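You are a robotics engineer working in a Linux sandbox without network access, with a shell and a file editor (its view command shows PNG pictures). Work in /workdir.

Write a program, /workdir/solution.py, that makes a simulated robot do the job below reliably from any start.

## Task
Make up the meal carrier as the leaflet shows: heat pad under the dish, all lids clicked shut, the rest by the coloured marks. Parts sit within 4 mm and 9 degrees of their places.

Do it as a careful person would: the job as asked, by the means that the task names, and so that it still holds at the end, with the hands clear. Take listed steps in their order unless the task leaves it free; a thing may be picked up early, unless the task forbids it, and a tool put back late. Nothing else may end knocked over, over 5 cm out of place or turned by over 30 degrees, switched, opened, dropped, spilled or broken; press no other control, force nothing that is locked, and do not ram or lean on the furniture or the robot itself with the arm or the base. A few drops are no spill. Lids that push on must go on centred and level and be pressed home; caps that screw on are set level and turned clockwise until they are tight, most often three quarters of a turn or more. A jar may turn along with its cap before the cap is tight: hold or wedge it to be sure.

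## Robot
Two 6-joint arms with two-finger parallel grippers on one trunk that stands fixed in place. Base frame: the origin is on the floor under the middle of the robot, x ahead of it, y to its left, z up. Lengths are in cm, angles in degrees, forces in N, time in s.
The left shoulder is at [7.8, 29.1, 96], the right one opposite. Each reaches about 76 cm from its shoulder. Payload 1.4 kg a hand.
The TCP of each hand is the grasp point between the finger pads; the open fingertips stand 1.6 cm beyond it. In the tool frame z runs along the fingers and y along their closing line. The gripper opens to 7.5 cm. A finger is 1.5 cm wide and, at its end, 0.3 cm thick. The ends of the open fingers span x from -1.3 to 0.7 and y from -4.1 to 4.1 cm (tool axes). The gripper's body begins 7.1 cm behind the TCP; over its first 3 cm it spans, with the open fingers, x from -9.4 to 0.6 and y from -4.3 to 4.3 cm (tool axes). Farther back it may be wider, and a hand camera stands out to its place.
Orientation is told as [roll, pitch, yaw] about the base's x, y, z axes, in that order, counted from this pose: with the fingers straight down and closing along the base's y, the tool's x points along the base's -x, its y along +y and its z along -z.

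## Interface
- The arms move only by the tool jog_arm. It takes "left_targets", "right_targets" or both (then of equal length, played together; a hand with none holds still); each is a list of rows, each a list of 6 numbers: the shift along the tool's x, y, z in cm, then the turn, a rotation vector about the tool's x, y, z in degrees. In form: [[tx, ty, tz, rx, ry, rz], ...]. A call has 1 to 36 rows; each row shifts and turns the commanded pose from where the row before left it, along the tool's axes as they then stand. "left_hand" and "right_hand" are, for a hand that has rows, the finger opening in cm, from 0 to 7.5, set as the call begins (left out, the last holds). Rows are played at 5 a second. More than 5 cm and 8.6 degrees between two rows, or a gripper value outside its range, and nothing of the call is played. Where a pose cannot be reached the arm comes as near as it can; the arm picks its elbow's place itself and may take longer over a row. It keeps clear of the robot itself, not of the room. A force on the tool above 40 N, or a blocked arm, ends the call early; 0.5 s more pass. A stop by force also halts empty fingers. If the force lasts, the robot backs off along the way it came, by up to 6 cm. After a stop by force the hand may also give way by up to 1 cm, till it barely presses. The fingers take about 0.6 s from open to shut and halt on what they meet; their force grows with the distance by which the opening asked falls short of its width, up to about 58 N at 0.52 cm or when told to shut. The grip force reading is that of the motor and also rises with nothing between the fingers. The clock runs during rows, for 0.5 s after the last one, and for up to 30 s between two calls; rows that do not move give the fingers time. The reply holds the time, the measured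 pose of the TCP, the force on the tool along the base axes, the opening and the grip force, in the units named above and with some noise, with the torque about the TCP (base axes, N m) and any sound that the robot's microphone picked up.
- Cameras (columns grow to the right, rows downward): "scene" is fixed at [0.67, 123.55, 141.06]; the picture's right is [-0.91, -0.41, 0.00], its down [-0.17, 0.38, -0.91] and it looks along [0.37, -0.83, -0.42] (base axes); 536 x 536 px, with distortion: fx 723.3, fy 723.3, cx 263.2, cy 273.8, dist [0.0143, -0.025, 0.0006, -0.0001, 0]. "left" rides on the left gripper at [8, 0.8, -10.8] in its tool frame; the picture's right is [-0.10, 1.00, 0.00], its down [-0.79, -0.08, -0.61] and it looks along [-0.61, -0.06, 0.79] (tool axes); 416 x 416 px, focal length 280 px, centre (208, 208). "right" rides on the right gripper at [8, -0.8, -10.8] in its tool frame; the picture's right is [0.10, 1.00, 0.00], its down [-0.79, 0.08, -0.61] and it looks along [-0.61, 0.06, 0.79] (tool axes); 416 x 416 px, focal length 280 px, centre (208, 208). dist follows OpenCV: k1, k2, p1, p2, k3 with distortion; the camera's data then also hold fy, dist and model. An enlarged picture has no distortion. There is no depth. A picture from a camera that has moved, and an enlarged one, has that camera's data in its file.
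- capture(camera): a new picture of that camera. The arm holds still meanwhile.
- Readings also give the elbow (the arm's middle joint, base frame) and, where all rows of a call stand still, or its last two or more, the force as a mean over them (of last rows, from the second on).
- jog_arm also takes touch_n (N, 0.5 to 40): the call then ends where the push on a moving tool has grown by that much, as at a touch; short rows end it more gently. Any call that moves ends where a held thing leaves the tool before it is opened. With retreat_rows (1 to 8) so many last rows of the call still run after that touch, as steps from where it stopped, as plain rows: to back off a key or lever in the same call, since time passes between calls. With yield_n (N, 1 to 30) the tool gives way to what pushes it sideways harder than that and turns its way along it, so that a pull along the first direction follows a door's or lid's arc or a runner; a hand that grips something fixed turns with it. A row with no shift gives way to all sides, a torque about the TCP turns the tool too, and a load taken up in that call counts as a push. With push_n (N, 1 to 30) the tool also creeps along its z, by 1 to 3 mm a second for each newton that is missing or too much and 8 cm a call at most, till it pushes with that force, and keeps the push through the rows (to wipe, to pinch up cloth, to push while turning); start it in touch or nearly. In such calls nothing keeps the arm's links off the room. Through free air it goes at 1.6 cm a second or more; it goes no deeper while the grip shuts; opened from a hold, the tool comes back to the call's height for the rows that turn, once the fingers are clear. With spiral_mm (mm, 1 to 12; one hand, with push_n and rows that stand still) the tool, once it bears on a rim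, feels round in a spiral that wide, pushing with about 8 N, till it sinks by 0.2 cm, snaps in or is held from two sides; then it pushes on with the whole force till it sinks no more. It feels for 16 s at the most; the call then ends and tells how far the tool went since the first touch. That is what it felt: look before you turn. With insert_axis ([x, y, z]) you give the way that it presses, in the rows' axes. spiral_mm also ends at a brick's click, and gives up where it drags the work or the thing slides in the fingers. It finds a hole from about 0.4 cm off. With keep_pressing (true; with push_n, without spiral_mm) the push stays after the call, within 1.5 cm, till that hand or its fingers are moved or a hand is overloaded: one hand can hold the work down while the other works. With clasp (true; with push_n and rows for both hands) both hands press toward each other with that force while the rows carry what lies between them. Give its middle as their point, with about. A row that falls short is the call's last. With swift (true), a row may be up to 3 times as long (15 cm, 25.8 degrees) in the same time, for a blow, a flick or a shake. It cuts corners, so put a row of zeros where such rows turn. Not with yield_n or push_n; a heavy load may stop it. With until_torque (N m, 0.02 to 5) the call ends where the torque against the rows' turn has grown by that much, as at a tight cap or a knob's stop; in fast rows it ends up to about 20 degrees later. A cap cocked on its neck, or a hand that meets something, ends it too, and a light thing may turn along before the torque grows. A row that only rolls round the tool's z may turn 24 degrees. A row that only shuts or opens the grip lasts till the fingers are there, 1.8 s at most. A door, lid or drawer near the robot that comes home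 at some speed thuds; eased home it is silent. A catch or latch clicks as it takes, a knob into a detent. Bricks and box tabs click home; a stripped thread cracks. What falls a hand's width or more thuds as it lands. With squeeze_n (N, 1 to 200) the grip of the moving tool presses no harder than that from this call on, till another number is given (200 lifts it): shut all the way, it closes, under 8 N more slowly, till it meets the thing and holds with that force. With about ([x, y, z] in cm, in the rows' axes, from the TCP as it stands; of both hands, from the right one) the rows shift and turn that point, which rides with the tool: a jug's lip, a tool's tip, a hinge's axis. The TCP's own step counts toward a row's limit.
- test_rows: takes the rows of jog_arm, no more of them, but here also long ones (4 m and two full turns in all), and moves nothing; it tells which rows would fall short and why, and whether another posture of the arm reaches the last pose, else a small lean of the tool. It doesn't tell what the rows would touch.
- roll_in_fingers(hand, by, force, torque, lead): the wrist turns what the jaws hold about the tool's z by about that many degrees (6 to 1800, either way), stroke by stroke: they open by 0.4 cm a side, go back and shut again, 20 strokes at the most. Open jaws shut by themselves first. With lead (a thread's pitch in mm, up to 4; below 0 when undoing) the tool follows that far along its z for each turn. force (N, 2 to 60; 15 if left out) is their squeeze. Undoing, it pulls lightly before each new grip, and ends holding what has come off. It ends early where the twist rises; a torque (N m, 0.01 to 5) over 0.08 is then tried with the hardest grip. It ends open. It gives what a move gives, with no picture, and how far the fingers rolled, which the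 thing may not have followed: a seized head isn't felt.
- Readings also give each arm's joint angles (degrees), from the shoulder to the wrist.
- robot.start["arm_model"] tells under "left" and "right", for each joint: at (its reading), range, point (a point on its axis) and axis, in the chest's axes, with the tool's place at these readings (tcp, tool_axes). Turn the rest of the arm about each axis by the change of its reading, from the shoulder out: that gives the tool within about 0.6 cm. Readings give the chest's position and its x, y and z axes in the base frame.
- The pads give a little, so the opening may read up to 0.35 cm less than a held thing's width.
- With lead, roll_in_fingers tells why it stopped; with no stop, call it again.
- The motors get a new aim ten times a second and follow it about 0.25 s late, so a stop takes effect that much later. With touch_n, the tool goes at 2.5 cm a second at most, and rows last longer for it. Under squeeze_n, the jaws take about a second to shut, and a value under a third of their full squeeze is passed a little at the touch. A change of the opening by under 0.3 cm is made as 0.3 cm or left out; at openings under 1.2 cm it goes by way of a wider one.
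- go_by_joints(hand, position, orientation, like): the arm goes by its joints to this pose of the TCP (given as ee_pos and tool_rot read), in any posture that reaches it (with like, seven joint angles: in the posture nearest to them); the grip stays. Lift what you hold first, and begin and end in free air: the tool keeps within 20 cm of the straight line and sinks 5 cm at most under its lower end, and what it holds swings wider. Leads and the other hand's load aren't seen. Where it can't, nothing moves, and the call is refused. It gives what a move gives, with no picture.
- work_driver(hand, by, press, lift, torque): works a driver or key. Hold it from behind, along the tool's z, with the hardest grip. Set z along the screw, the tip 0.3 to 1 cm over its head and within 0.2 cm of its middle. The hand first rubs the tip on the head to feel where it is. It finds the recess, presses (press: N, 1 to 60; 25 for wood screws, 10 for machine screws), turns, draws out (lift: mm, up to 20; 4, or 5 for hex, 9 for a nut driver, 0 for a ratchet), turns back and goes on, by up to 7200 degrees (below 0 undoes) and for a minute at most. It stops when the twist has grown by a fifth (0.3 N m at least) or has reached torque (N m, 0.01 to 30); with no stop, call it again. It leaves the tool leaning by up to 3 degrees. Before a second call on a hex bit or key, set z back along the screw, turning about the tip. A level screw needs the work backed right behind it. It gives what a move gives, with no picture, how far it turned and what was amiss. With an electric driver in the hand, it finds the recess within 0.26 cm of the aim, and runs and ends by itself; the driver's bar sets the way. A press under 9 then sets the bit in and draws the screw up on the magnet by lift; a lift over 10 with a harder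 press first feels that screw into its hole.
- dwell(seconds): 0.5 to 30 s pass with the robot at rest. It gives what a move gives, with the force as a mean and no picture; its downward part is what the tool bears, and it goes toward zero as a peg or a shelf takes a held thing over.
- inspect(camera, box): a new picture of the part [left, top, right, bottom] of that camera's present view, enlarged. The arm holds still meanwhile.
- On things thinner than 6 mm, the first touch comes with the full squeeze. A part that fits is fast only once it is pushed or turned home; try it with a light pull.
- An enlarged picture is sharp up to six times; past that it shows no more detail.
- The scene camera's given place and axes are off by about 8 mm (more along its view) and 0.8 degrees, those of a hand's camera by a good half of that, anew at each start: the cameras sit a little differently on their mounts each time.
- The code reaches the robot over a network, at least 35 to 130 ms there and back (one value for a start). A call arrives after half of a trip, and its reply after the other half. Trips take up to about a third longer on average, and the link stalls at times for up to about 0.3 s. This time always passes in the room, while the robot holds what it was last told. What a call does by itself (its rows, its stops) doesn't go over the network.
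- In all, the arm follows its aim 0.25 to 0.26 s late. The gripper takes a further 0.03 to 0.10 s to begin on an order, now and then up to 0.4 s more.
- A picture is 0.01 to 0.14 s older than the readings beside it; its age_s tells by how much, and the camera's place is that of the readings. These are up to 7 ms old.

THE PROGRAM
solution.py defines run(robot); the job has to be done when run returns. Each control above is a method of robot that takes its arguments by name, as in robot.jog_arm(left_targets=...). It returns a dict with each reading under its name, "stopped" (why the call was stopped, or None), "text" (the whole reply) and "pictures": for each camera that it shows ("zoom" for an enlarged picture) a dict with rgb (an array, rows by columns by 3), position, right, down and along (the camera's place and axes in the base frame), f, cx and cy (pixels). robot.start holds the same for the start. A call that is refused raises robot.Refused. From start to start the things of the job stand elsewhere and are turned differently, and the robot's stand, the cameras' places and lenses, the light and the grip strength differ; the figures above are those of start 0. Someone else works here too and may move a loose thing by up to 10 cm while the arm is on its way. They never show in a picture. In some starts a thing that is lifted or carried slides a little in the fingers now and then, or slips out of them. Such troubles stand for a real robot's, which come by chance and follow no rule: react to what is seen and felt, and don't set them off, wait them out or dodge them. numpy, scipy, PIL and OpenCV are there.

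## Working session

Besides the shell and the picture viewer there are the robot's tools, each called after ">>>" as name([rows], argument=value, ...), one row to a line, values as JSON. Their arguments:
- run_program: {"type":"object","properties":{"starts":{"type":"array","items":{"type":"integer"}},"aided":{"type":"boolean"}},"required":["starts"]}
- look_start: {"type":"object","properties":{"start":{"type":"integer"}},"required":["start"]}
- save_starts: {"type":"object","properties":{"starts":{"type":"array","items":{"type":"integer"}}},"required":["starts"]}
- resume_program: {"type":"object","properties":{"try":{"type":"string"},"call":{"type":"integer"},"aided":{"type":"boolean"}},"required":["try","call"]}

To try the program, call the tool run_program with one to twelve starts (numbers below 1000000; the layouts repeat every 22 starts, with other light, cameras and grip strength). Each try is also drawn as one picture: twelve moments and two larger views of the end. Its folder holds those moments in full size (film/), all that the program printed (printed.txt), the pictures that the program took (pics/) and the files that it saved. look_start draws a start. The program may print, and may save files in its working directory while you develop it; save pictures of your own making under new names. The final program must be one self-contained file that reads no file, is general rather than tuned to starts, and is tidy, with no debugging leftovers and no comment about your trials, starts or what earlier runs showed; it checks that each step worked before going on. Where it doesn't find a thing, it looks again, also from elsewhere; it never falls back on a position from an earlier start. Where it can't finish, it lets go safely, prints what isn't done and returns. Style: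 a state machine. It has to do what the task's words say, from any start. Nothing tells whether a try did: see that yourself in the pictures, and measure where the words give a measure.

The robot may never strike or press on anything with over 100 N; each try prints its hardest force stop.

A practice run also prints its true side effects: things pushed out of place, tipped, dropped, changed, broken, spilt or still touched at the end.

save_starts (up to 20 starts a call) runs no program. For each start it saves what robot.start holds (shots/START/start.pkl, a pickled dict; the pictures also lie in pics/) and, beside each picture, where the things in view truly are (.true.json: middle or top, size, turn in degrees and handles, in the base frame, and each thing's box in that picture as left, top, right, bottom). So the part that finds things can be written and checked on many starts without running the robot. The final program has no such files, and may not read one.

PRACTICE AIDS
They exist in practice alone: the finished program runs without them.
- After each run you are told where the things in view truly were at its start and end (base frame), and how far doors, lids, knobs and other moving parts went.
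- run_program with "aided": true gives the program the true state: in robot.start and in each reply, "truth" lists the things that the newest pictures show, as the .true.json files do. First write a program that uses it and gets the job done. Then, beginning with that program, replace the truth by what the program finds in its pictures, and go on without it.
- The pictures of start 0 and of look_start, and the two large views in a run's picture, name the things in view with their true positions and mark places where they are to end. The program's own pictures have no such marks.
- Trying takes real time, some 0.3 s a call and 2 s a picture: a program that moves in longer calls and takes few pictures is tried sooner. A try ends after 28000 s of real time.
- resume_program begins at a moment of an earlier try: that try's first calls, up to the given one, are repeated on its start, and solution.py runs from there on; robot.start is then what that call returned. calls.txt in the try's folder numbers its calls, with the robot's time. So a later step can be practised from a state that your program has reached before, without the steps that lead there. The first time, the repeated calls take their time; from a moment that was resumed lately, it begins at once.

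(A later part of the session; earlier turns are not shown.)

```bash
cd /workdir && python3 mk.py && cat src/a_head.py src/b_shapes.py
```

```text
"""Makes up the meal carrier as its leaflet shows.

Lengths are in cm and angles in degrees. Poses are 4 x 4 matrices. The world
frame is the carrier's: origin in the middle of its top, x away from the robot,
y to the left, z up.
"""
import contextlib
import copy
import itertools
import math
from functools import cached_property, lru_cache

import cv2
import numpy as np
from scipy.ndimage import gaussian_filter1d
from scipy.spatial.transform import Rotation


# ---------------------------------------------------------------- poses

def shift(x=0.0, y=0.0, z=0.0):
    pose = np.eye(4)
    pose[:3, 3] = x, y, z
    return pose


def turn(axis, degrees):
    i, j = {"x": (1, 2), "y": (2, 0), "z": (0, 1)}[axis]
    cos, sin = math.cos(math.radians(degrees)), math.sin(math.radians(degrees))
    pose = np.eye(4)
    pose[i, i], pose[i, j], pose[j, i], pose[j, j] = cos, -sin, sin, cos
    return pose


def inverse(pose):
    result = np.eye(4)
    result[:3, :3] = pose[:3, :3].T
    result[:3, 3] = -pose[:3, :3].T @ pose[:3, 3]
    return result


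def apply(pose, points):
    return np.asarray(points, float) @ pose[:3, :3].T + pose[:3, 3]


def nudged(pose, step):
    """The pose shifted by step[:3] and turned about its own origin by step[3:], in outer axes."""
    result = pose.copy()
    result[:3, :3] = cv2.Rodrigues(np.radians(np.asarray(step[3:], float)))[0] @ pose[:3, :3]
    result[:3, 3] += step[:3]
    return result


def difference(goal, pose):
    """The step for which nudged(pose, step) is the goal."""
    rotation = Rotation.from_matrix(goal[:3, :3] @ pose[:3, :3].T)
    return np.r_[goal[:3, 3] - pose[:3, 3], rotation.as_rotvec(degrees=True)]


def yaw_of(pose):
    return math.degrees(math.atan2(pose[1, 0], pose[0, 0]))


def lean_of(pose):
    return math.degrees(math.acos(np.clip(pose[2, 2], -1, 1)))


def is_toppled(pose):
    return lean_of(pose) > 60


def upright(pose, height):
    return shift(pose[0, 3], pose[1, 3], height) @ turn("z", yaw_of(pose))


FINGERS_DOWN = turn("y", 180)


# ---------------------------------------------------------------- shapes

def outline(half_x, half_y, radius, per_corner=12):
    """Points round a rounded rectangle, anticlockwise."""
    angle = (np.arange(4)[:, None] + np.linspace(0, 1, per_corner + 1)).ravel() * np.pi / 2
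    corner = np.repeat([[1, 1], [-1, 1], [-1, -1], [1, -1]], per_corner + 1, axis=0)
    return corner * [half_x - radius, half_y - radius] + radius * np.c_[np.cos(angle), np.sin(angle)]


def sample_loop(corners, spacing):
    """Evenly spaced points along a closed polygon, and its direction at each."""
    steps = np.roll(corners, -1, axis=0) - corners
    lengths = np.linalg.norm(steps, axis=1) + 1e-9
    ends = np.cumsum(lengths)
    count = int(np.clip(ends[-1] / spacing, 20, 110))
    along = (np.arange(count) + 0.5) * ends[-1] / count
    i = np.searchsorted(ends, along)
    directions = steps[i] / lengths[i, None]
    return corners[i] + directions * (along - ends[i] + lengths[i])[:, None], directions


class Solid:
    """A convex stack of rounded rectangles, each given as height, half sizes and corner radius."""

    def __init__(self, colour, layers, at=(0, 0), hollows=()):
        self.colour, self.at, self.hollows = colour, np.array(at, float), hollows
        self.probes = np.linspace(0, 1, 96 if len(hollows) == 1 else 32) ** 1.5
        self.layers = np.array(layers, float)
        self.corners = np.vstack([np.c_[outline(a, b, r) + at, np.full(52, z)] for z, a, b, r in layers])
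        self.low, self.high = self.layers[0, 0], self.layers[-1, 0]
        _, self.half_x, self.half_y, self.radius = self.layers[np.argmax(self.layers[:, 1])]
        self.middle = np.r_[self.at, (self.low + self.high) / 2]
        self.bound = np.linalg.norm(self.corners - self.middle, axis=1).max()

    def distance(self, points):
        local = np.abs(points - self.middle)
        x, y = local[..., 0] - self.half_x + self.radius, local[..., 1] - self.half_y + self.radius
        side = np.hypot(np.maximum(x, 0), np.maximum(y, 0)) + np.minimum(np.maximum(x, y), 0) - self.radius
        end = local[..., 2] - (self.high - self.low) / 2
        result = np.hypot(np.maximum(side, 0), np.maximum(end, 0)) + np.minimum(np.maximum(side, end), 0)
        for hollow in self.hollows:
            result = np.maximum(result, -hollow.distance(points))
        return result

    def hides(self, points, eye, margin):
        rays = eye - points
        lengths = np.linalg.norm(rays, axis=1)
        rays = rays / lengths[:, None]
        nearest = np.sum((self.middle - points) * rays, axis=1)
        close = np.linalg.norm(points + rays * nearest[:, None] - self.middle, axis=1) < self.bound + margin
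        first = np.clip(nearest - self.bound, 0.25, lengths)[close]
        last = np.clip(nearest + self.bound, 0.25, lengths)[close]
        along = first[:, None] + (last - first)[:, None] * self.probes
        result = np.zeros(len(points), bool)
        result[close] = self.distance(points[close, None] + rays[close, None] * along[..., None]).min(axis=1) < margin
        return result


def disc(colour, radius, low, high, bevel=0.0, at=(0, 0)):
    top = radius - bevel
    layers = [(low, radius, radius, radius), (high - bevel, radius, radius, radius), (high, top, top, top)]
    return Solid(colour, layers if bevel else layers[:2], at)


def cone(colour, bottom, top, low, high):
    return Solid(colour, [(low, bottom, bottom, bottom), (high, top, top, top)])


def block(colour, half_x, half_y, radius, low, high, rounding=0.0, at=(0, 0), hollows=()):
    layers = []
    for angle in np.radians([-90, -60, -30, 0, 0, 30, 60, 90] if rounding else [-90, 90]):
        lower = len(layers) < (4 if rounding else 1)
        inset = rounding * (1 - math.cos(angle))
        height = (low + rounding if lower else high - rounding) + rounding * math.sin(angle)
        layers.append((height, half_x - inset, half_y - inset, max(radius - inset, 0.01)))
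    return Solid(colour, layers, at, hollows)


class Loaf(Solid):
    """A solid that is rounded all over: upright sides under a dome."""

    def __init__(self, colour, half_x, half_y):
        super().__init__(colour, [(0, half_x, half_y, half_y), (4, half_x, half_y, half_y)])
        around = np.radians(np.arange(0, 360, 9))
        x, y = (np.sign(wave) * np.abs(wave) ** 0.72 for wave in (np.cos(around), np.sin(around)))
        dome = [(4.25 - 1.78 * girth ** 2.5, 0.985 * girth) for girth in np.linspace(1, 0.1, 7)]
        self.corners = np.vstack([np.c_[half_x * girth * x, half_y * girth * y, np.full(len(x), z)]
                                  for z, girth in [(0, 0.82), (0.6, 1)] + dome])


class Basin(Solid):
    """The dish: rounded below, with thin walls round its filling."""

    def __init__(self):
        layers = [*block(None, 4.25, 5.75, 0.75, 0, 9, 0.3).layers[:4], (4.55, 4.25, 5.75, 0.75)]
        super().__init__(WHITE, layers, hollows=[block(None, 3.99, 5.49, 0.5, 2.5, 9)])


class Line:
    """A level closed line on a thing, with the colours within and without where they are known.
    Of some lines only the side toward the eye (1) or the one away from it (-1) shows."""

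    def __init__(self, half_x, half_y, radius, height, at=(0, 0), within=None, without=None, side=0):
        corners = np.c_[outline(half_x, half_y, radius) + at, np.full(52, height)]
        self.points, self.directions = sample_loop(corners, 0.35)
        self.change = np.zeros(3) if within is None else np.subtract(without, within)
        self.side = side

    def facing(self, eye):
        return self.side * np.cross(eye - self.points, self.directions)[:, 2] >= 0


def ring(radius, height, at=(0, 0), within=None, without=None, side=0):
    return Line(radius, radius, radius, height, at, within, without, side)


class Thing:
    """Solids and lines with a pose. It looks the same after a turn by its period (0 stands for round),
    and much the same after a shift by one of its aliases. Its tint is the solid whose colour is searched for."""

    def __init__(self, name, solids, lines=(), period=0, tint=None):
        self.name, self.solids, self.lines, self.period = name, solids, list(lines), period
        self.height = max([solid.high for solid in solids], default=0)
        self.bound = max([np.linalg.norm(solid.corners, axis=1).max() for solid in solids], default=0)
        self.tint = tint or (solids[0] if solids else None)
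        self.colours = [self.tint.colour] if self.tint and self.tint.colour else []
        self.pose = self.head = None
        self.least_merit, self.aliases = 0.04, [np.eye(4)]

    @cached_property
    def spots(self):
        """Points within the thing that show its colour from every side."""
        solid = self.tint
        box = np.mgrid[-1:1:5j, -1:1:5j, -1:1:3j].reshape(3, -1).T
        points = solid.middle + box * [0.85 * solid.half_x, 0.85 * solid.half_y, 0.35 * (solid.high - solid.low)]
        return points[solid.distance(points) < -0.02][::2]

    def distance(self, points):
        local = apply(inverse(self.pose), points)
        return np.min([solid.distance(local) for solid in self.solids], axis=0)

    def belongings(self):
        """The things that it may stick in."""
        return []


class Hold:
    """A way to take a part: how wide it is there, where the fingertips meet it, the hand's yaws on it,
    and how far along the part they may go when the place itself is out of reach."""

    def __init__(self, width, height, at=(0, 0), yaws=None, slide=0):
        self.width, self.height, self.at, self.yaws, self.slide = width, height, at, yaws, slide


class Part(Thing):
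    """A thing to be put in. Its seat is a pose on its host, and it goes in by `depth` to get there,
    the last `entry` of that with little room. A loose part is not centred by its seat."""

    def __init__(self, name, solids, lines, holds, squeeze, period=0, tint=None, loose=False):
        super().__init__(name, solids, lines, period, tint)
        self.holds, self.squeeze, self.squeezed, self.loose = holds, squeeze, self, loose
        self.host = self.seat = self.depth = self.entry = self.stand = self.last_place = None
        self.snaps = self.snapped = self.done = False
        self.tries, self.misses, self.stops = 0, 0, []

    def belongings(self):
        return [self.host, self.stand]

    def lose(self):
        self.last_place, self.pose, self.done = self.pose[:2, 3], None, False

    def in_seat(self):
        middle = shift(z=self.height / 2)
        miss = inverse(self.host.pose @ self.seat @ middle) @ self.pose @ middle
        yaw = math.remainder(yaw_of(miss), self.period) if self.period else 0
        centred = math.hypot(*miss[:2, 3]) < (0.27 if self.loose else 0.34)
        return centred and abs(miss[2, 3]) < 0.3 and max(lean_of(miss), abs(yaw)) < 6

    def within_seat(self, pose):
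        """A measured pose of the seated part, drawn in to the play that it has there."""
        miss = (pose - self.host.pose @ self.seat)[:2, 3]
        return shift(*(miss * min(0.13 / (np.linalg.norm(miss) + 1e-9) - 1, 0))) @ pose

    def on(self, host, seat, depth, snaps=False):
        self.host, self.seat, self.depth, self.entry, self.snaps = host, seat, depth, depth, snaps
        return self

    def into(self, carrier, pocket=None, raised=0.0, yaw=0):
        _, at, *_, depth = {**ROUND_POCKETS, **OBLONG_POCKETS}[pocket or self.name]
        return self.on(carrier, shift(*at, raised - depth) @ turn("z", yaw), depth - raised)


GREY, DARK, WHITE = (118, 121, 130), (45, 46, 50), (215, 208, 199)
ORANGE, GREEN, YELLOW, TEAL = (200, 112, 42), (58, 135, 72), (195, 162, 42), (56, 135, 140)
GOLD, PURPLE, BROWN, PINK = (205, 178, 65), (132, 85, 155), (95, 60, 38), (205, 146, 157)
RED, BLUE, CRUST, PASTA, PRINT = (185, 55, 50), (45, 88, 170), (165, 112, 55), (170, 132, 50), (195, 125, 110)

# Round pockets: colour of the mark, place, radius of the hole, radii of the mark, depth.
ROUND_POCKETS = {
    "soup pot": (ORANGE, (8.8, 13.5), 2.6, 2.6, 3.1, 2.2),
    "pea pot": (GREEN, (8.8, 5.3), 2.6, 2.6, 3.1, 2.2),
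    "custard pot": (YELLOW, (8.8, -2.9), 2.6, 2.6, 3.1, 2.2),
    "cup": (TEAL, (8.8, -12.5), 2.6, 2.6, 3.1, 2.6),
    "butter": (GOLD, (1.8, -8.2), 1.9, 1.9, 2.3, 0.8),
    "jam": (PURPLE, (-3.8, -8.2), 1.9, 1.9, 2.3, 0.8),
    "salt": (WHITE, (3.0, -14.8), 1.2, 1.2, 1.6, 1.6),
    "pepper": (BROWN, (-0.8, -14.8), 1.2, 1.2, 1.6, 1.6),
    "peg": (PINK, (-4.8, -14.8), 0.45, 0.9, 1.3, 1.6),
}
# Oblong pockets: colour of the stripe on the floor, place, half sizes, depth.
OBLONG_POCKETS = {
    "dish": (None, (-1.0, 10.3), 4.4, 5.9, 3.0),
    "roll": (None, (-1.0, -0.7), 4.45, 2.7, 1.2),
    "fork": (RED, (-9.7, 8.8), 1.5, 8.1, 0.8),
    "spoon": (BLUE, (-9.7, -8.8), 1.5, 8.1, 0.8),
}
TABLE, TRAY_FLOOR = -3.6, -3.2


def make_carrier():
    hollows, lines = [], []
    for colour, at, hole, inner, outer, depth in ROUND_POCKETS.values():
        hollows.append(disc(None, hole, -depth, 5, at=at))
        lines += [ring(outer, 0, at, colour, GREY), ring(inner, 0, at, DARK if hole == inner else GREY, colour)]
    for stripe, at, half_x, half_y, depth in OBLONG_POCKETS.values():
        hollows.append(block(None, half_x, half_y, 0.3, -depth, 5, at=at))
        lines.append(Line(half_x, half_y, 0.3, 0, at, DARK, GREY))
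        if stripe:
            lines.append(Line(0.4, 7.5, 0.01, 0.03 - depth, at, stripe, GREY))
    x, y = OBLONG_POCKETS["dish"][1]
    ribs = [block(None, 0.17, 5.15, 0.01, -3, -2.6, at=(x + side, y)) for side in (-2.93, 2.93)]
    carrier = Thing("carrier", [block(None, 13, 18, 1.5, TABLE, 0, hollows=hollows)] + ribs, lines)
    carrier.pose = np.eye(4)
    return carrier


def make_leaflet():
    """The room that is kept free for the leaflet, which leans back behind the carrier."""
    leaflet = Thing("leaflet", [block(WHITE, 2, 21.5, 0.01, 0, 30, at=(2, 0))])
    leaflet.pose = shift(17.6, 0, TABLE) @ turn("y", 17)
    return leaflet


def make_tray():
    body = block(None, 15.55, 12.5, 1.0, 0, 1.0, hollows=[block(None, 15.2, 12.15, 0.7, TRAY_FLOOR - TABLE, 5)])
    return Thing("tray", [body], [Line(15.5, 12.45, 1.0, 1.0), Line(15.2, 12.15, 0.7, 0.8)], 180)


def make_pot(name, colour, height, inner, grip_height, filling=None):
    level = height - 0.5 if filling else 1
    body = Solid(colour, [(z, radius, radius, radius) for z, radius in ((0, 2.23), (0.23, 2.47), (height, 2.46))],
                 hollows=[disc(None, inner, level, 99)])
    pot = Part(name, [body], [ring(inner, height, side=1)], [Hold(5, grip_height)], 14,
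               tint=disc(colour, 2.4, 0, height))
    if filling:
        pot.lines.append(ring(inner, level, within=filling, without=np.multiply(colour, 0.5), side=-1))
        pot.colours.append(filling)
    return pot


def make_portion(name, colour):
    return Part(name, [cone(colour, 1.75, 1.8, 0.7, 1.9), cone(WHITE, 1.7, 1.75, 0, 0.7)], [ring(1.8, 1.9)],
                [Hold(3.6, 1.0)], 10)


def make_shaker(name, colour):
    return Part(name, [disc(colour, 1.06, 0, 3.55), disc(WHITE, 1.1, 3.55, 4.5, 0.3)], [ring(0.8, 4.5)],
                [Hold(2.2, 2.3)], 20)


def make_cutlery(name, colour, head):
    handle = block(colour, 4.65, 1.2, 0.55, 0, 2, 0.53, at=(-3.14, 0))
    part = Part(name, [handle, block(None, 3.1, 1.3, 1.0, 0.6, 1.4, at=(4.66, 0))], [],
                [Hold(2.4, 0.95, (-2.3, 0), (0, 180))], 30, 360, loose=True)
    part.head = Thing("head", [head, block(GREY, 1.1, 0.3, 0.01, 0.87, 1.13, at=(2.55, 0))], tint=part.solids[1])
    return part


def make_parts(carrier):
    """The parts in the order of the leaflet."""
    pad = Part("heat pad", [block(RED, 2.5, 5.4, 0.53, 0, 1.6, 0.5)], [],
               [Hold(5, 0.5, yaws=(90,), slide=2.5)], 35, 180)
    pad.into(carrier, "dish").entry = 0.4
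    walls = [Hold(0.26, 3.0, (4.12, 0), (-90, 90)), Hold(0.26, 3.0, (0, 5.62), (0, 180))]
    dish = Part("dish", [Basin()], [Line(3.99, 5.49, 0.5, 4.55, (0, 0), PASTA, WHITE, 1),
                                    Line(3.99, 5.49, 0.5, 2.5, (0, 0), PASTA, WHITE)],
                walls, 40, 180, block(PASTA, 3, 4.2, 1, 2.6, 3.4))
    dish.into(carrier, raised=pad.height)
    cover = Part("dish lid", [block(BLUE, 4.62, 6.11, 1.0, 0, 1.16, 0.45), block(WHITE, 0.6, 2.4, 0.1, 1.16, 2.83)],
                 [Line(0.6, 2.4, 0.1, 2.83)], [Hold(1.2, 1.4, yaws=(90,))], 40, 180)
    cover.on(dish, shift(z=dish.height - 0.68), 0.68, True)
    cup = make_pot("cup", TEAL, 8, 2.2, 5.0).into(carrier)
    pots = [make_pot(name, ROUND_POCKETS[name][0], 5, 2.3, 2.7, filling).into(carrier) for name, filling in
            (("custard pot", (215, 200, 130)), ("pea pot", (120, 170, 75)), ("soup pot", (215, 140, 65)))]
    spout = Part("cup lid", [disc(TEAL, 2.9, 0, 1.14), disc(WHITE, 1.0, 1.14, 2.33)],
                 [ring(2.9, 1.14), ring(1.0, 2.33), ring(0.58, 2.33, side=1)], [Hold(5.8, 0.2)], 30)
    spout.on(cup, shift(z=cup.height - 0.75), 0.75, True)
    lids = [Part("snap lid", [disc(WHITE, 2.95, 0, 1.1, 0.12)], [ring(2.9, 1.05)], [Hold(5.9, 0.2)], 30)
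            .on(pot, shift(z=pot.height - 0.7), 0.7, True) for pot in pots]
    bands = [ring(0.4, 1.6 * number + height, (0, 0), *colours) for number in range(8)
             for height, colours in ((0.75, (RED, WHITE)), (1.45, (WHITE, RED)))]
    straw = Part("straw", [disc(WHITE, 0.4, 0, 13.5)], bands, [Hold(0.8, 10.2)], 8, tint=disc(PRINT, 0.4, 7.15, 7.85))
    straw.spots, straw.least_merit = np.array([(0, 0, 1.6 * number + 1.1) for number in range(8)]), 0.02
    straw.aliases = [shift(z=1.6 * number) for number in range(-2, 3)]
    straw.on(spout, shift(z=-6.8), 9.13)
    straw.stand = Thing("holder", [disc(WHITE, 1.1, 0, 3.5)], [ring(1.1, 3.5)], tint=disc(None, 0.4, 0, 13.5))
    roll = Part("roll", [Loaf(CRUST, 4.25, 2.5)], [], [Hold(5, 1.4, yaws=(0,))], 2.5, 180, loose=True).into(carrier)
    roll.squeezed = Thing("roll", [Loaf(CRUST, 4.25, 2.25)], period=180)
    pin = Solid(PINK, [(z, radius, radius, radius) for z, radius in ((0, 0.15), (0.38, 0.39), (1.6, 0.39))])
    peg = Part("peg", [disc(PINK, 0.9, 1.6, 3.4, 0.3), pin], [], [Hold(1.8, 1.9)], 25).into(carrier)
    peg.stand = Thing("holder", [disc(WHITE, 1.1, -0.2, 1.6)], tint=peg.tint)
    spoon = make_cutlery("spoon", BLUE, block(GREY, 2.03, 1.2, 1.2, 0.7, 1.3, 0.29, at=(5.7, 0)))
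    fork = make_cutlery("fork", RED, block(GREY, 2.1, 1.08, 0.01, 0.87, 1.13, at=(5.7, 0)))
    return [pad, dish, cover, cup, *pots, spout, *lids, straw,
            make_portion("jam", PURPLE).into(carrier), make_portion("butter", GOLD).into(carrier), roll,
            peg, make_shaker("pepper", BROWN).into(carrier), make_shaker("salt", WHITE).into(carrier),
            spoon.into(carrier, yaw=-90), fork.into(carrier, yaw=-90)]


# The outline that a hand's camera sees of a finger, y counted from its pad.
FINGER_OUTLINE = np.array([[0.76, 2.1, -4.7], [0.66, 0.73, -1.15], [0.66, 0.24, 1.59],
                           [0.54, 0.02, 1.62], [-0.63, -0.04, 1.4], [-4.37, 0.17, -2.8]])
# Cuts across a finger: z, from x to x, thickness.
FINGER_CUTS = np.array([[1.6, -0.7, 0.66, 0.28], [-1.15, -3.0, 0.7, 0.75],
                        [-4.7, -6.1, 0.8, 2.15], [-6.9, -9.9, 0.8, 2.5]])
OPEN = 7.5


def finger_pieces(width):
    """The corners of convex pieces that cover both fingers and their rail, in the tool frame."""
    pieces = [np.array([(x, y, z) for x in (-9.9, 0.9) for y in (-6.5, 6.5) for z in (-6.8, -9)])]
    for side in (1, -1):
        for cuts in zip(FINGER_CUTS, FINGER_CUTS[1:]):
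            pieces.append(np.array([(x, side * (width / 2 + y), z) for z, back, front, thick in cuts
                                    for x in (back, front) for y in (0, thick)]))
    return pieces


# The corners of the gripper's body and of its camera's bracket.
HAND_PIECES = [np.array([(x, y, z) for x in xs for y in (-half, half) for z in zs])
               for xs, half, zs in (((-8.6, 0), 4, (-9, -26)), ((0, 11), 2, (-10.5, -14.5)))]


def make_fingers():
    lines = []
    for side in (1, -1):
        corners = (FINGER_OUTLINE + (0, OPEN / 2, 0)) * (1, side, 1)
        for start, end, count in zip(corners, corners[1:], (24, 20, 3, 3, 24)):
            line = ring(1, 0, within=DARK, without=GREY)
            line.points = np.linspace(start, end, count + 4)[2:-2]
            line.directions = np.tile(side * (end - start) / np.linalg.norm(end - start), (count, 1))
            lines.append(line)
    return Thing("fingers", [], lines)
```

```bash
cd /workdir && cat src/c_vision.py src/g_plan.py
```

```text
# ---------------------------------------------------------------- seeing

def chroma(rgb):
    """Two numbers for a colour that do not change with the shading."""
    log = np.log(np.asarray(rgb, np.float32) + 12)
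    return np.stack([(log[..., 0] - log[..., 1]) * 0.707, (log[..., 0] + log[..., 1] - 2 * log[..., 2]) * 0.408], -1)


def look_up(image, pixels):
    flat = np.asarray(pixels, np.float32).reshape(-1, 2)
    padded = np.zeros((-(-len(flat) // 512) * 512 or 512, 2), np.float32)
    padded[:len(flat)] = flat
    values = cv2.remap(image, padded.reshape(-1, 512, 2), None, cv2.INTER_LINEAR)
    return values.reshape(len(padded), -1)[:len(flat)].reshape(pixels.shape[:-1] + image.shape[2:])


class View:
    """A picture with its camera's pose; `free` is 1 where the robot's own hand is not in the way."""

    def __init__(self, picture, pose, balance):
        self.rgb = picture["rgb"].astype(np.float32) * np.float32(balance)
        self.pose, self.focal = pose, picture["f"]
        self.centre = np.array([picture["cx"], picture["cy"]]) - 0.5
        self.free = np.zeros(self.rgb.shape[:2], np.float32)
        self.free[4:-4, 4:-4] = 1
        self.chroma = chroma(cv2.GaussianBlur(self.rgb, (0, 0), 0.8))

    @cached_property
    def grain(self):
        """Near an edge, the unit vector at twice the angle of its normal; elsewhere about zero."""
        log = np.log(self.rgb + 25)
        fine, wide = cv2.GaussianBlur(log, (0, 0), 0.9), cv2.GaussianBlur(log, (0, 0), 3)
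        dx, dy = (cv2.Sobel(fine - 0.7 * wide, cv2.CV_32F, *order) / 8 for order in ((1, 0), (0, 1)))
        xx, yy, xy = (np.sum(product, axis=2) for product in (dx * dx, dy * dy, dx * dy))
        grain = np.dstack([xx - yy, 2 * xy]) / (xx + yy + 0.0008)[..., None]
        return cv2.GaussianBlur(grain, (0, 0), 1.6)

    def likeness(self, colour):
        """How well each pixel has the colour, from 0 to 1."""
        hue = chroma(colour)
        size = np.linalg.norm(hue)
        if size < 0.1:
            bright = np.clip(self.rgb.mean(axis=2) / 40 - 1.8, 0, 1)
            return bright * np.exp(-0.5 * np.sum((self.chroma - hue) ** 2, axis=2) / 0.08 ** 2)
        along, across = self.chroma @ hue / size ** 2, self.chroma @ (hue[::-1] * np.float32([-1, 1])) / size ** 2
        angle = np.arctan2(across, along) / (0.14 + 0.045 / size)
        return np.clip(3.3 * along - 1.2, 0, 1) * np.clip(5 - 2 * along, 0, 1) * np.exp(-0.5 * angle ** 2)

    def project(self, points):
        local = (points - self.pose[:3, 3]) @ self.pose[:3, :3]
        return self.centre + self.focal * local[..., :2] / np.maximum(local[..., 2:], 0.5)

    def cover(self, corners, border=7):
        hull = cv2.convexHull(np.clip(self.project(corners), -3000, 3000).round().astype(np.int32))
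        cv2.fillConvexPoly(self.free, hull, 0)
        cv2.polylines(self.free, [hull], True, 0, border)


class Edges:
    """Points on the edges that a view should show of a thing, in the thing's own frame."""

    def __init__(self, thing, pose, view, others=()):
        points, directions, changes, hues, owners = [], [], [], [], []

        def add(where, way, change, hue, owner):
            for column, value in zip((points, directions, changes, hues), (where, way, change, hue)):
                column.append(np.broadcast_to(value, (len(where), np.shape(value)[-1])))
            owners.append(np.full(len(where), owner))

        for number, solid in enumerate(thing.solids):
            if solid.colour is not None:
                hull = cv2.convexHull(view.project(apply(pose, solid.corners)).astype(np.float32),
                                      clockwise=True, returnPoints=False).ravel()
                hue = chroma(solid.colour)
                add(*sample_loop(solid.corners[hull], 0.3), np.zeros(3), hue * (np.linalg.norm(hue) > 0.2), number)
        eye = view.pose[:3, 3]
        for line in thing.lines:
            facing = line.facing(apply(inverse(pose), eye))
            add(line.points[facing], line.directions[facing], line.change, np.zeros(2), -1)
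        self.points, self.directions, self.changes, self.hues = map(np.vstack, (points, directions, changes, hues))
        owners = np.concatenate(owners)
        world = apply(pose, self.points)
        seen = look_up(view.free, view.project(world)) > 0.9
        for number, solid in enumerate(thing.solids):
            test = seen & (owners != number)
            seen[test] = ~solid.hides(self.points[test], apply(inverse(pose), eye), -0.03)
        for other in (other for other in others if other is not thing):
            back = inverse(other.pose)
            for solid in other.solids if seen.any() else ():
                margin = 0.0 if solid.hollows else 0.12
                seen[seen] = ~solid.hides(apply(back, world[seen]), apply(back, eye), margin)
        self.share = seen.mean()
        self.points, self.directions = self.points[seen], self.directions[seen]
        self.changes, self.hues = self.changes[seen], self.hues[seen]

    def pixels(self, pose, view):
        """Where the points fall in the picture, and the outward normals there."""
        pixels = view.project(apply(pose, self.points))
        along = view.project(apply(pose, self.points + 0.01 * self.directions)) - pixels
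        return pixels, along[:, ::-1] * [-1, 1] / (np.linalg.norm(along, axis=1, keepdims=True) + 1e-9)

    def measure(self, pose, view, reach):
        """For each point, how many pixels farther out the picture's edge lies, and whether there is one."""
        pixels, normals = self.pixels(pose, view)
        offsets = np.arange(-reach - 3, reach + 3.01, 0.5)
        probes = pixels[:, None] + offsets[:, None] * normals[:, None]
        slope = gaussian_filter1d(look_up(view.rgb, probes), 1.3, axis=1, order=1, mode="nearest") * 2
        strength = np.linalg.norm(slope, axis=2) + 1e-6
        known = np.linalg.norm(self.changes, axis=1, keepdims=True)
        agreement = np.einsum("nsc,nc->ns", slope, self.changes / (known + 1e-9)) / strength
        weight = np.where(known > 0, np.clip(2.5 * agreement - 0.75, 0, 1), 1)
        tint = np.einsum("nsc,nc->ns", look_up(view.chroma, probes), self.hues)
        fall = (np.roll(tint, 4, axis=1) - np.roll(tint, -4, axis=1)) / (np.sum(self.hues ** 2, axis=1)[:, None] + 1e-9)
        weight = weight * np.where(self.hues.any(axis=1)[:, None], np.clip(0.1 + 3 * fall, 0.05, 1), 1)
        peak = (strength > np.roll(strength, 1, axis=1)) & (strength >= np.roll(strength, -1, axis=1))
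        merit = peak * (np.abs(offsets) <= reach) * weight * strength ** 2 / (strength ** 2 + 80)
        merit *= look_up(view.free, probes) > 0.9
        best = np.argmax(merit * np.exp(-0.5 * (offsets / reach) ** 2), axis=1).clip(1, len(offsets) - 2)
        rows = np.arange(len(best))
        before, top, after = (strength[rows, best + k] for k in (-1, 0, 1))
        found = offsets[best] + 0.25 * np.clip((before - after) / np.minimum(before - 2 * top + after, -1e-6), -1, 1)
        return found, merit[rows, best] > 0.1


def robust_step(rows, misses, prior, pull, reach):
    """The step that explains most of the misses, and its information matrix."""
    step = np.zeros(6)
    for scale in (0.5, 0.3, 0.2, 0.2):
        weight = 1 / (1 + ((misses - rows @ step) / (scale * reach)) ** 2) / 0.8 ** 2
        information = prior + rows.T @ (rows * weight[:, None])
        step = np.linalg.solve(information, rows.T @ (misses * weight) + pull)
    return step, information


class Fit:
    """Refines a thing's pose by its edges in some views, from a guess with the given covariance.

    Its quality is the share of the expected edge points that are there; for that, each view may be a hair off.
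    """

    def __init__(self, thing, guess, covariance, views, others=(), reaches=(5, 3, 2, 2), start=None):
        prior = np.linalg.inv(covariance)
        self.pose = guess if start is None else start
        for number, reach in enumerate(reaches):
            if number % 2 == 0:
                edges = [Edges(thing, self.pose, view, others) for view in views]
            rows, misses = [np.zeros((0, 6))], [np.zeros(0)]
            for edge, view in zip(edges, views):
                if len(edge.points):
                    found, good = edge.measure(self.pose, view, reach)
                    rows.append(self.gradient(edge, view)[good])
                    misses.append(found[good])
            step, information = robust_step(np.vstack(rows), np.concatenate(misses), prior,
                                            prior @ difference(guess, self.pose), reach)
            self.pose = nudged(self.pose, step)
        self.covariance = np.linalg.inv(information)
        self.count, self.hits = sum(len(edge.points) for edge in edges), 0
        for row, miss in zip(rows, misses):
            rest = miss - row @ step
            rest -= row @ robust_step(row, rest, np.linalg.inv(spread(0.03, 0.03, 0.03, 0.1, 0.1, 0.1)), 0, 3)[0]
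            self.hits += int(np.sum(np.abs(rest) < 0.8))
        self.quality = self.hits / max(self.count, 20)

    def gradient(self, edge, view):
        world = apply(self.pose, edge.points)
        pixels, normals = edge.pixels(self.pose, view)
        depth = (world - view.pose[:3, 3]) @ view.pose[:3, 2]
        local = np.c_[normals * view.focal, -np.sum(normals * (pixels - view.centre), axis=1)] / depth[:, None]
        push = local @ view.pose[:3, :3].T
        return np.c_[push, np.radians(np.cross(world - self.pose[:3, 3], push))]


def spread(*deviations):
    return np.diag(np.square(deviations))


def search_carrier(view, middle, heights):
    """The carrier's rough pose: the level place at which its coloured marks match the picture best."""
    cells = 3
    grid = np.mgrid[-36:36:1 / cells, -36:36:1 / cells].transpose(1, 2, 0) + middle
    marks = []
    for yaw in range(-30, 31, 3):
        mark = np.zeros((38 * cells, 44 * cells, 2), np.float32)
        for colour, at, _, inner, outer, _ in ROUND_POCKETS.values():
            x, y = (apply(turn("z", yaw), (*at, 0))[:2] + (19, 22)) * cells * 16
            radius = int((inner + outer) * cells * 8)
            cv2.circle(mark, (int(y), int(x)), radius, chroma(colour).tolist(), 1, cv2.LINE_8, 4)
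        marks.append((yaw, cv2.GaussianBlur(mark, (0, 0), 0.8)))
    best = (-1, None)
    for height in heights:
        pixels = view.project(np.dstack([grid, np.full(grid.shape[:2], height)]))
        flat = look_up(view.chroma, pixels)
        flat = flat - cv2.GaussianBlur(flat, (0, 0), 2.5)
        flat *= (look_up(view.free, pixels) / (np.linalg.norm(flat, axis=2) + 0.12))[..., None]
        for yaw, mark in marks:
            _, match, _, (column, row) = cv2.minMaxLoc(cv2.matchTemplate(flat, mark, cv2.TM_CCORR))
            if match > best[0]:
                best = (match, shift(*(grid[row, column] + (19, 22)), height) @ turn("z", yaw))
    return best[1]


class SideCamera:
    """The fixed camera. It looks across the hand cameras' line of sight, and so shows the depths that they can't."""

    def __init__(self, robot):
        self.robot, self.whole = robot, robot.start["pictures"]["scene"]
        self.pose, self.balance, self.usable = camera_pose(self.whole), np.ones(3), False

    def enlarge(self, place, size):
        """A new view that is `size` wide at the place."""
        local = apply(inverse(self.pose), place)
        room = min(self.whole["rgb"].shape[:2]) - 1
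        side = min(int(self.whole["f"] * size / local[2]), room)
        middle = self.whole["f"] * local[:2] / local[2] + (self.whole["cx"], self.whole["cy"])
        corner = np.clip(middle - side / 2, 0, room - side).astype(int)
        reply = self.robot.inspect(camera="scene", box=np.r_[corner, corner + side].tolist())
        return View(reply["pictures"]["zoom"], self.pose, self.balance)


def search(thing, views, places, orientations, others=()):
    """The poses, out of the places and orientations, at which the views show the thing best, each with its score."""
    masks = []
    for view in views:
        masked = copy.copy(view)
        masked.free = view.free.copy()
        for other in others:
            for solid in other.solids:
                if solid.colour is not None:
                    masked.cover(apply(other.pose, solid.corners), 1)
        masks.append(masked.free)
    tinted = bool(thing.colours)
    tints = [np.max([view.likeness(colour) for colour in thing.colours], axis=0) if tinted else 1 for view in views]
    maps = [np.dstack([tint * mask, mask, view.grain * mask[..., None]])
            for view, tint, mask in zip(views, tints, masks)]

    def colour_score(spots, points):
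        sums = sum(look_up(layers[..., :2], view.project(spots[:, None] + points)).mean(axis=1)
                   for view, layers in zip(views, maps))
        return sums[:, 0] / (sums[:, 1] + 0.15)

    def edge_score(spots, orientation):
        sums, count, pose = np.zeros((len(spots), 2)), 1, shift(*spots.mean(axis=0)) @ orientation
        for view, layers in zip(views, maps):
            edges = Edges(thing, pose, view)
            if len(edges.points):
                points, normals = apply(orientation, edges.points)[::2], edges.pixels(pose, view)[1][::2]
                doubled = np.c_[normals[:, 0] ** 2 - normals[:, 1] ** 2, 2 * normals[:, 0] * normals[:, 1]]
                values = look_up(layers, view.project(spots[:, None] + points))
                sums += np.c_[np.einsum("snc,nc->s", values[..., 2:], doubled), values[..., 1].sum(axis=1)]
                count = max(count, len(points) / edges.share)
        return np.maximum(sums[:, 0], 0) / (sums[:, 1] + 0.4 * count)

    if tinted:
        places = places[colour_score(places, apply(orientations[0], thing.tint.middle[None])) > 0.3]
    found = []
    for orientation in orientations:
        colours = colour_score(places, apply(orientation, thing.spots)) if tinted else np.ones(len(places))
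        spots, colours = places[colours > 0.35], colours[colours > 0.35]
        _, blocks = np.unique(np.floor(spots / (7, 7, 1)), axis=0, return_inverse=True)
        for number in np.unique(blocks):
            inside = spots[blocks == number]
            scores = colours[blocks == number] * edge_score(inside, orientation)
            found.append((scores.max(), shift(*inside[scores.argmax()]) @ orientation))
    return sorted(found, key=lambda item: -item[0])


def level_orientations(thing):
    """How a thing may stand, about the point under its coloured middle."""
    yaws = np.arange(-thing.period / 2, thing.period / 2, min(10, 40 / thing.bound)) if thing.period else [0]
    return [turn("z", yaw) @ shift(*-thing.tint.at) for yaw in yaws]


def leaning_orientations(part, leans):
    """How a part may lean by these angles, about its coloured middle."""
    if part.period:
        ways = [turn("z", yaw) @ turn("z", side) @ turn("y", lean) @ turn("z", -side) for lean in leans
                for side in range(0, 360 if lean else 1, 90) for yaw in range(0, part.period, 10)]
    else:
        ways = [turn("z", side) @ turn("y", lean) for lean in leans for side in
                np.arange(0, 360, min(20, 110 / part.height) / max(math.sin(math.radians(lean)), 0.01))]
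    return [way @ shift(*-part.tint.middle) for way in ways]


def locate(thing, guess, covariance, views, others):
    """The fit from the guess or, if that is poor, the best one within three deviations of it."""
    best = Fit(thing, guess, covariance, views, others)
    if best.quality > 0.8:
        return best
    variances, ways = np.linalg.eigh(covariance[:3, :3])
    steps = [0.2 * np.arange(-count, count + 1) for count in (15 * np.sqrt(variances)).round()]
    places = guess[:3, 3] + np.stack(np.meshgrid(*steps), -1).reshape(-1, 3) @ ways.T
    orientations = [shift(*-guess[:3, 3]) @ guess]
    variances, ways = np.linalg.eigh(covariance[3:, 3:])
    for variance, way in zip(variances, ways.T):
        if variance > 15 and (thing.period or abs(way @ guess[:3, 2]) < 0.7):
            orientations += [nudged(orientations[0], np.r_[0, 0, 0, share * math.sqrt(variance) * way])
                             for share in (-2.4, -1.6, -0.8, 0.8, 1.6, 2.4)]
    for _, start in search(thing, views, places, orientations)[:4]:
        fit = Fit(thing, guess, covariance, views, others, start=start)
        best = fit if fit.hits > 1.05 * best.hits else best
    return best

# ---------------------------------------------------------------- planning

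@lru_cache(maxsize=None)
def hand_cloud(opening):
    """Balls (x, y, z, radius) that cover the hand, in the tool frame."""
    balls = []
    for z in np.r_[1.6:-2:-0.45, -2.5:-7:-0.8]:
        back, front, thick = (np.interp(-z, -FINGER_CUTS[:, 0], FINGER_CUTS[:, k]) for k in (1, 2, 3))
        for x in np.linspace(back, front, int((front - back) / 0.8) + 2):
            balls += [(x, side * (opening / 2 + y), z, 0.05 * max(-z, 0)) for side in (1, -1) for y in (0, thick)]
    rail = max(4.3, opening / 2 + 2.6)
    for x in np.linspace(-9.9, 0.9, 9):
        balls += [(x, y, -6.8, 0.6) for y in np.linspace(-rail, rail, 9)] + [(x, y, -9, 0.6) for y in (-rail, rail)]
    balls += [(-4.4, 0, z, 4.2) for z in range(-12, -24, -3)]
    balls += [(x, 0, -12.9, 2.2) for x in (1, 3, 5, 7)] + [(9.2, y, -12.4, 2.1) for y in (-0.9, 0.9)]
    return np.array(balls)


def thing_cloud(thing, pose):
    """Balls that cover a thing which has the given pose."""
    rims = [np.linspace(solid.corners[:52:3], solid.corners[-52::3], int(solid.high - solid.low) + 2)
            for solid in thing.solids if not isinstance(solid, Loaf)] or [thing.solids[0].corners[::5]]
    points = apply(pose, np.vstack([rim.reshape(-1, 3) for rim in rims]))
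    return np.c_[points, np.zeros(len(points))]


def gaps(balls, pose, things):
    """How far the balls, carried by the pose, are from the table and from each solid near them."""
    points, radii = apply(pose, balls[:, :3]), balls[:, 3]
    result = [np.min(points[:, 2] - radii) - TABLE]
    for thing in things:
        near = np.linalg.norm(points - thing.pose[:3, 3], axis=1) - radii < thing.bound + 2
        if near.any():
            local = apply(inverse(thing.pose), points[near])
            result += [np.min(solid.distance(local) - radii[near]) for solid in thing.solids]
    return np.array(result)


SLIDE = 1.0  # room for a load that slides down in the fingers


def route(arm, goal, things, load=None):
    """The lowest clear way of the hand and its load to the goal: up, across and down."""
    start, balls = arm.tool, hand_cloud(round(arm.width + 0.4, 1))
    if load is not None:
        sunk = load - np.r_[SLIDE * start[2, :3], 0]
        balls = np.vstack([balls, load, sunk])
    for level in np.arange(min(start[2, 3], goal[2, 3], 22), 24, 1.5):
        first, last = (shift(z=max(level - pose[2, 3], 0)) @ pose for pose in (start, goal))
        across = arm.path(first, last, 3.0)
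        ends = [arm.nearest(first)] + across
        probes = ends + [(a + b) / 2 for a, b in zip(ends, across)]
        if all(gaps(balls, arm.tool_at(q), things).min() > 1.3 for q in probes):
            break
    up = arm.path(start, first, 2.0) if first[2, 3] > start[2, 3] + 0.1 else []
    down = arm.path(last, goal, 2.0) if last[2, 3] > goal[2, 3] + 0.1 else []
    return up + across + down


TIP = shift(0.3, 0, 1.6)
OUT_OF_REACH = 1000  # the cost from which on a move is not made


class Grip:
    """The TCP's pose on a part, with the cost of its oddities. A twist turns the part as the fingers shut."""

    def __init__(self, hold, yaw, tilt, best_tilt, twist=0, lean=0, slide=0):
        self.hold, self.twist, self.lean = hold, twist, lean
        height = hold.height + 0.36 * math.sin(math.radians(tilt)) + 0.015 * abs(lean)
        place = apply(turn("z", yaw), (slide, 0, height)) + (*hold.at, 0)
        self.pose = hand_pose(place, yaw - twist, tilt, lean) @ inverse(TIP)
        self.settled = hand_pose(place, yaw, tilt, lean) @ inverse(TIP)
        self.opening = min(hold.width / math.cos(math.radians(twist)) + 0.04 * abs(twist) + 1.7, OPEN - 0.1)
        self.cost = ((tilt - best_tilt) / 45) ** 2 + (twist / 12) ** 2 + abs(lean) / 10 + abs(slide) / 8


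def grips(part, source, target):
    """The grips to choose from. A toppled part is taken from near its top to stand it up, else from above."""
    best_tilts = (110, -70) if is_toppled(target) else (55,) if is_toppled(source) else (20,)
    for hold, best_tilt in itertools.product(part.holds, best_tilts):
        past_axis = is_toppled(source) * np.sign(best_tilt) * min(hold.width / 2 - 0.45, 0.4)
        for yaw, tilt in itertools.product(hold.yaws or (0,), range(best_tilt - 20, best_tilt + 26, 5)):
            yield Grip(hold, yaw, tilt, best_tilt, slide=past_axis)
            if hold.slide and tilt >= best_tilt:
                for twist, lean in itertools.product(range(-25, 26, 5), (-8, 0, 8)):
                    yield Grip(hold, yaw, tilt, best_tilt, twist, lean, hold.slide)


def turns(part):
    """The turns after which the part looks the same."""
    return [turn("z", yaw) for yaw in range(0, 360, part.period or 10)]


def pose_cost(arm, tool, opening, things, depth):
    """How awkward a pose of the hand is: near the end of its reach, twisted, or close to things.
    Where a part goes in by some depth, the arm has to be well bent to move finely."""
    q = arm.solve(tool, 1)
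    margins = arm.kin.margin(q), arm.kin.margin(arm.solve(shift(z=depth + 3 if depth else 5) @ tool, 1))
    margin = min(margins)
    if margin < 2:
        return 2 * OUT_OF_REACH - sum(margins)
    crowding = np.exp(-np.maximum(gaps(hand_cloud(round(opening, 1)), tool, things), -2) / 0.3).sum()
    crowding += math.exp((16 - np.linalg.norm((tool - arm.base @ arm.partner.rest)[:2, 3])) / 2.5)
    stretch = math.exp((34 + arm.kin.straight - q[ELBOW]) / 6) if depth else 0
    return 1.5 * math.exp(-margin / 7) + (q[4] / 60) ** 2 + (q[5] / 200) ** 2 + 2 * crowding + stretch


def best_turn(arm, part, pose, grip_pose, opening, things, depth=0):
    """Of the part's like poses, the one that suits the hand best, with its cost."""
    things = [thing for thing in things if np.linalg.norm(thing.pose[:2, 3] - pose[:2, 3]) < thing.bound + 22]
    outward = pose[:2, 3] - (arm.base @ arm.kin.shoulder)[:2, 3]
    options = [(math.inf, pose)]
    for like in turns(part):
        tool = pose @ like @ grip_pose
        if (tool[1, 1] * outward[0] - tool[0, 1] * outward[1]) / np.linalg.norm(outward) > -0.5:
            options.append((pose_cost(arm, tool, opening, things, depth), pose @ like))
    return min(options, key=lambda option: option[0])


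class Transfer:
    """The best way for one arm to take a part from one pose to another."""

    def __init__(self, arm, part, source, target, things, depth):
        self.arm, self.target, self.cost = arm, target, OUT_OF_REACH
        self.depth, self.entry = depth, min(depth, part.entry)
        standing = copy.copy(part)
        standing.pose = source
        for grip in sorted(grips(part, source, target), key=lambda grip: grip.cost):
            if grip.cost > self.cost:
                break
            take, _ = best_turn(arm, part, source, grip.pose, grip.opening, things + [standing])
            if grip.cost + take < self.cost:
                put, _ = best_turn(arm, part, target, grip.settled, grip.hold.width + 0.8, things, depth)
                if grip.cost + take + put < self.cost:
                    self.cost, self.grip = grip.cost + take + put, grip
```

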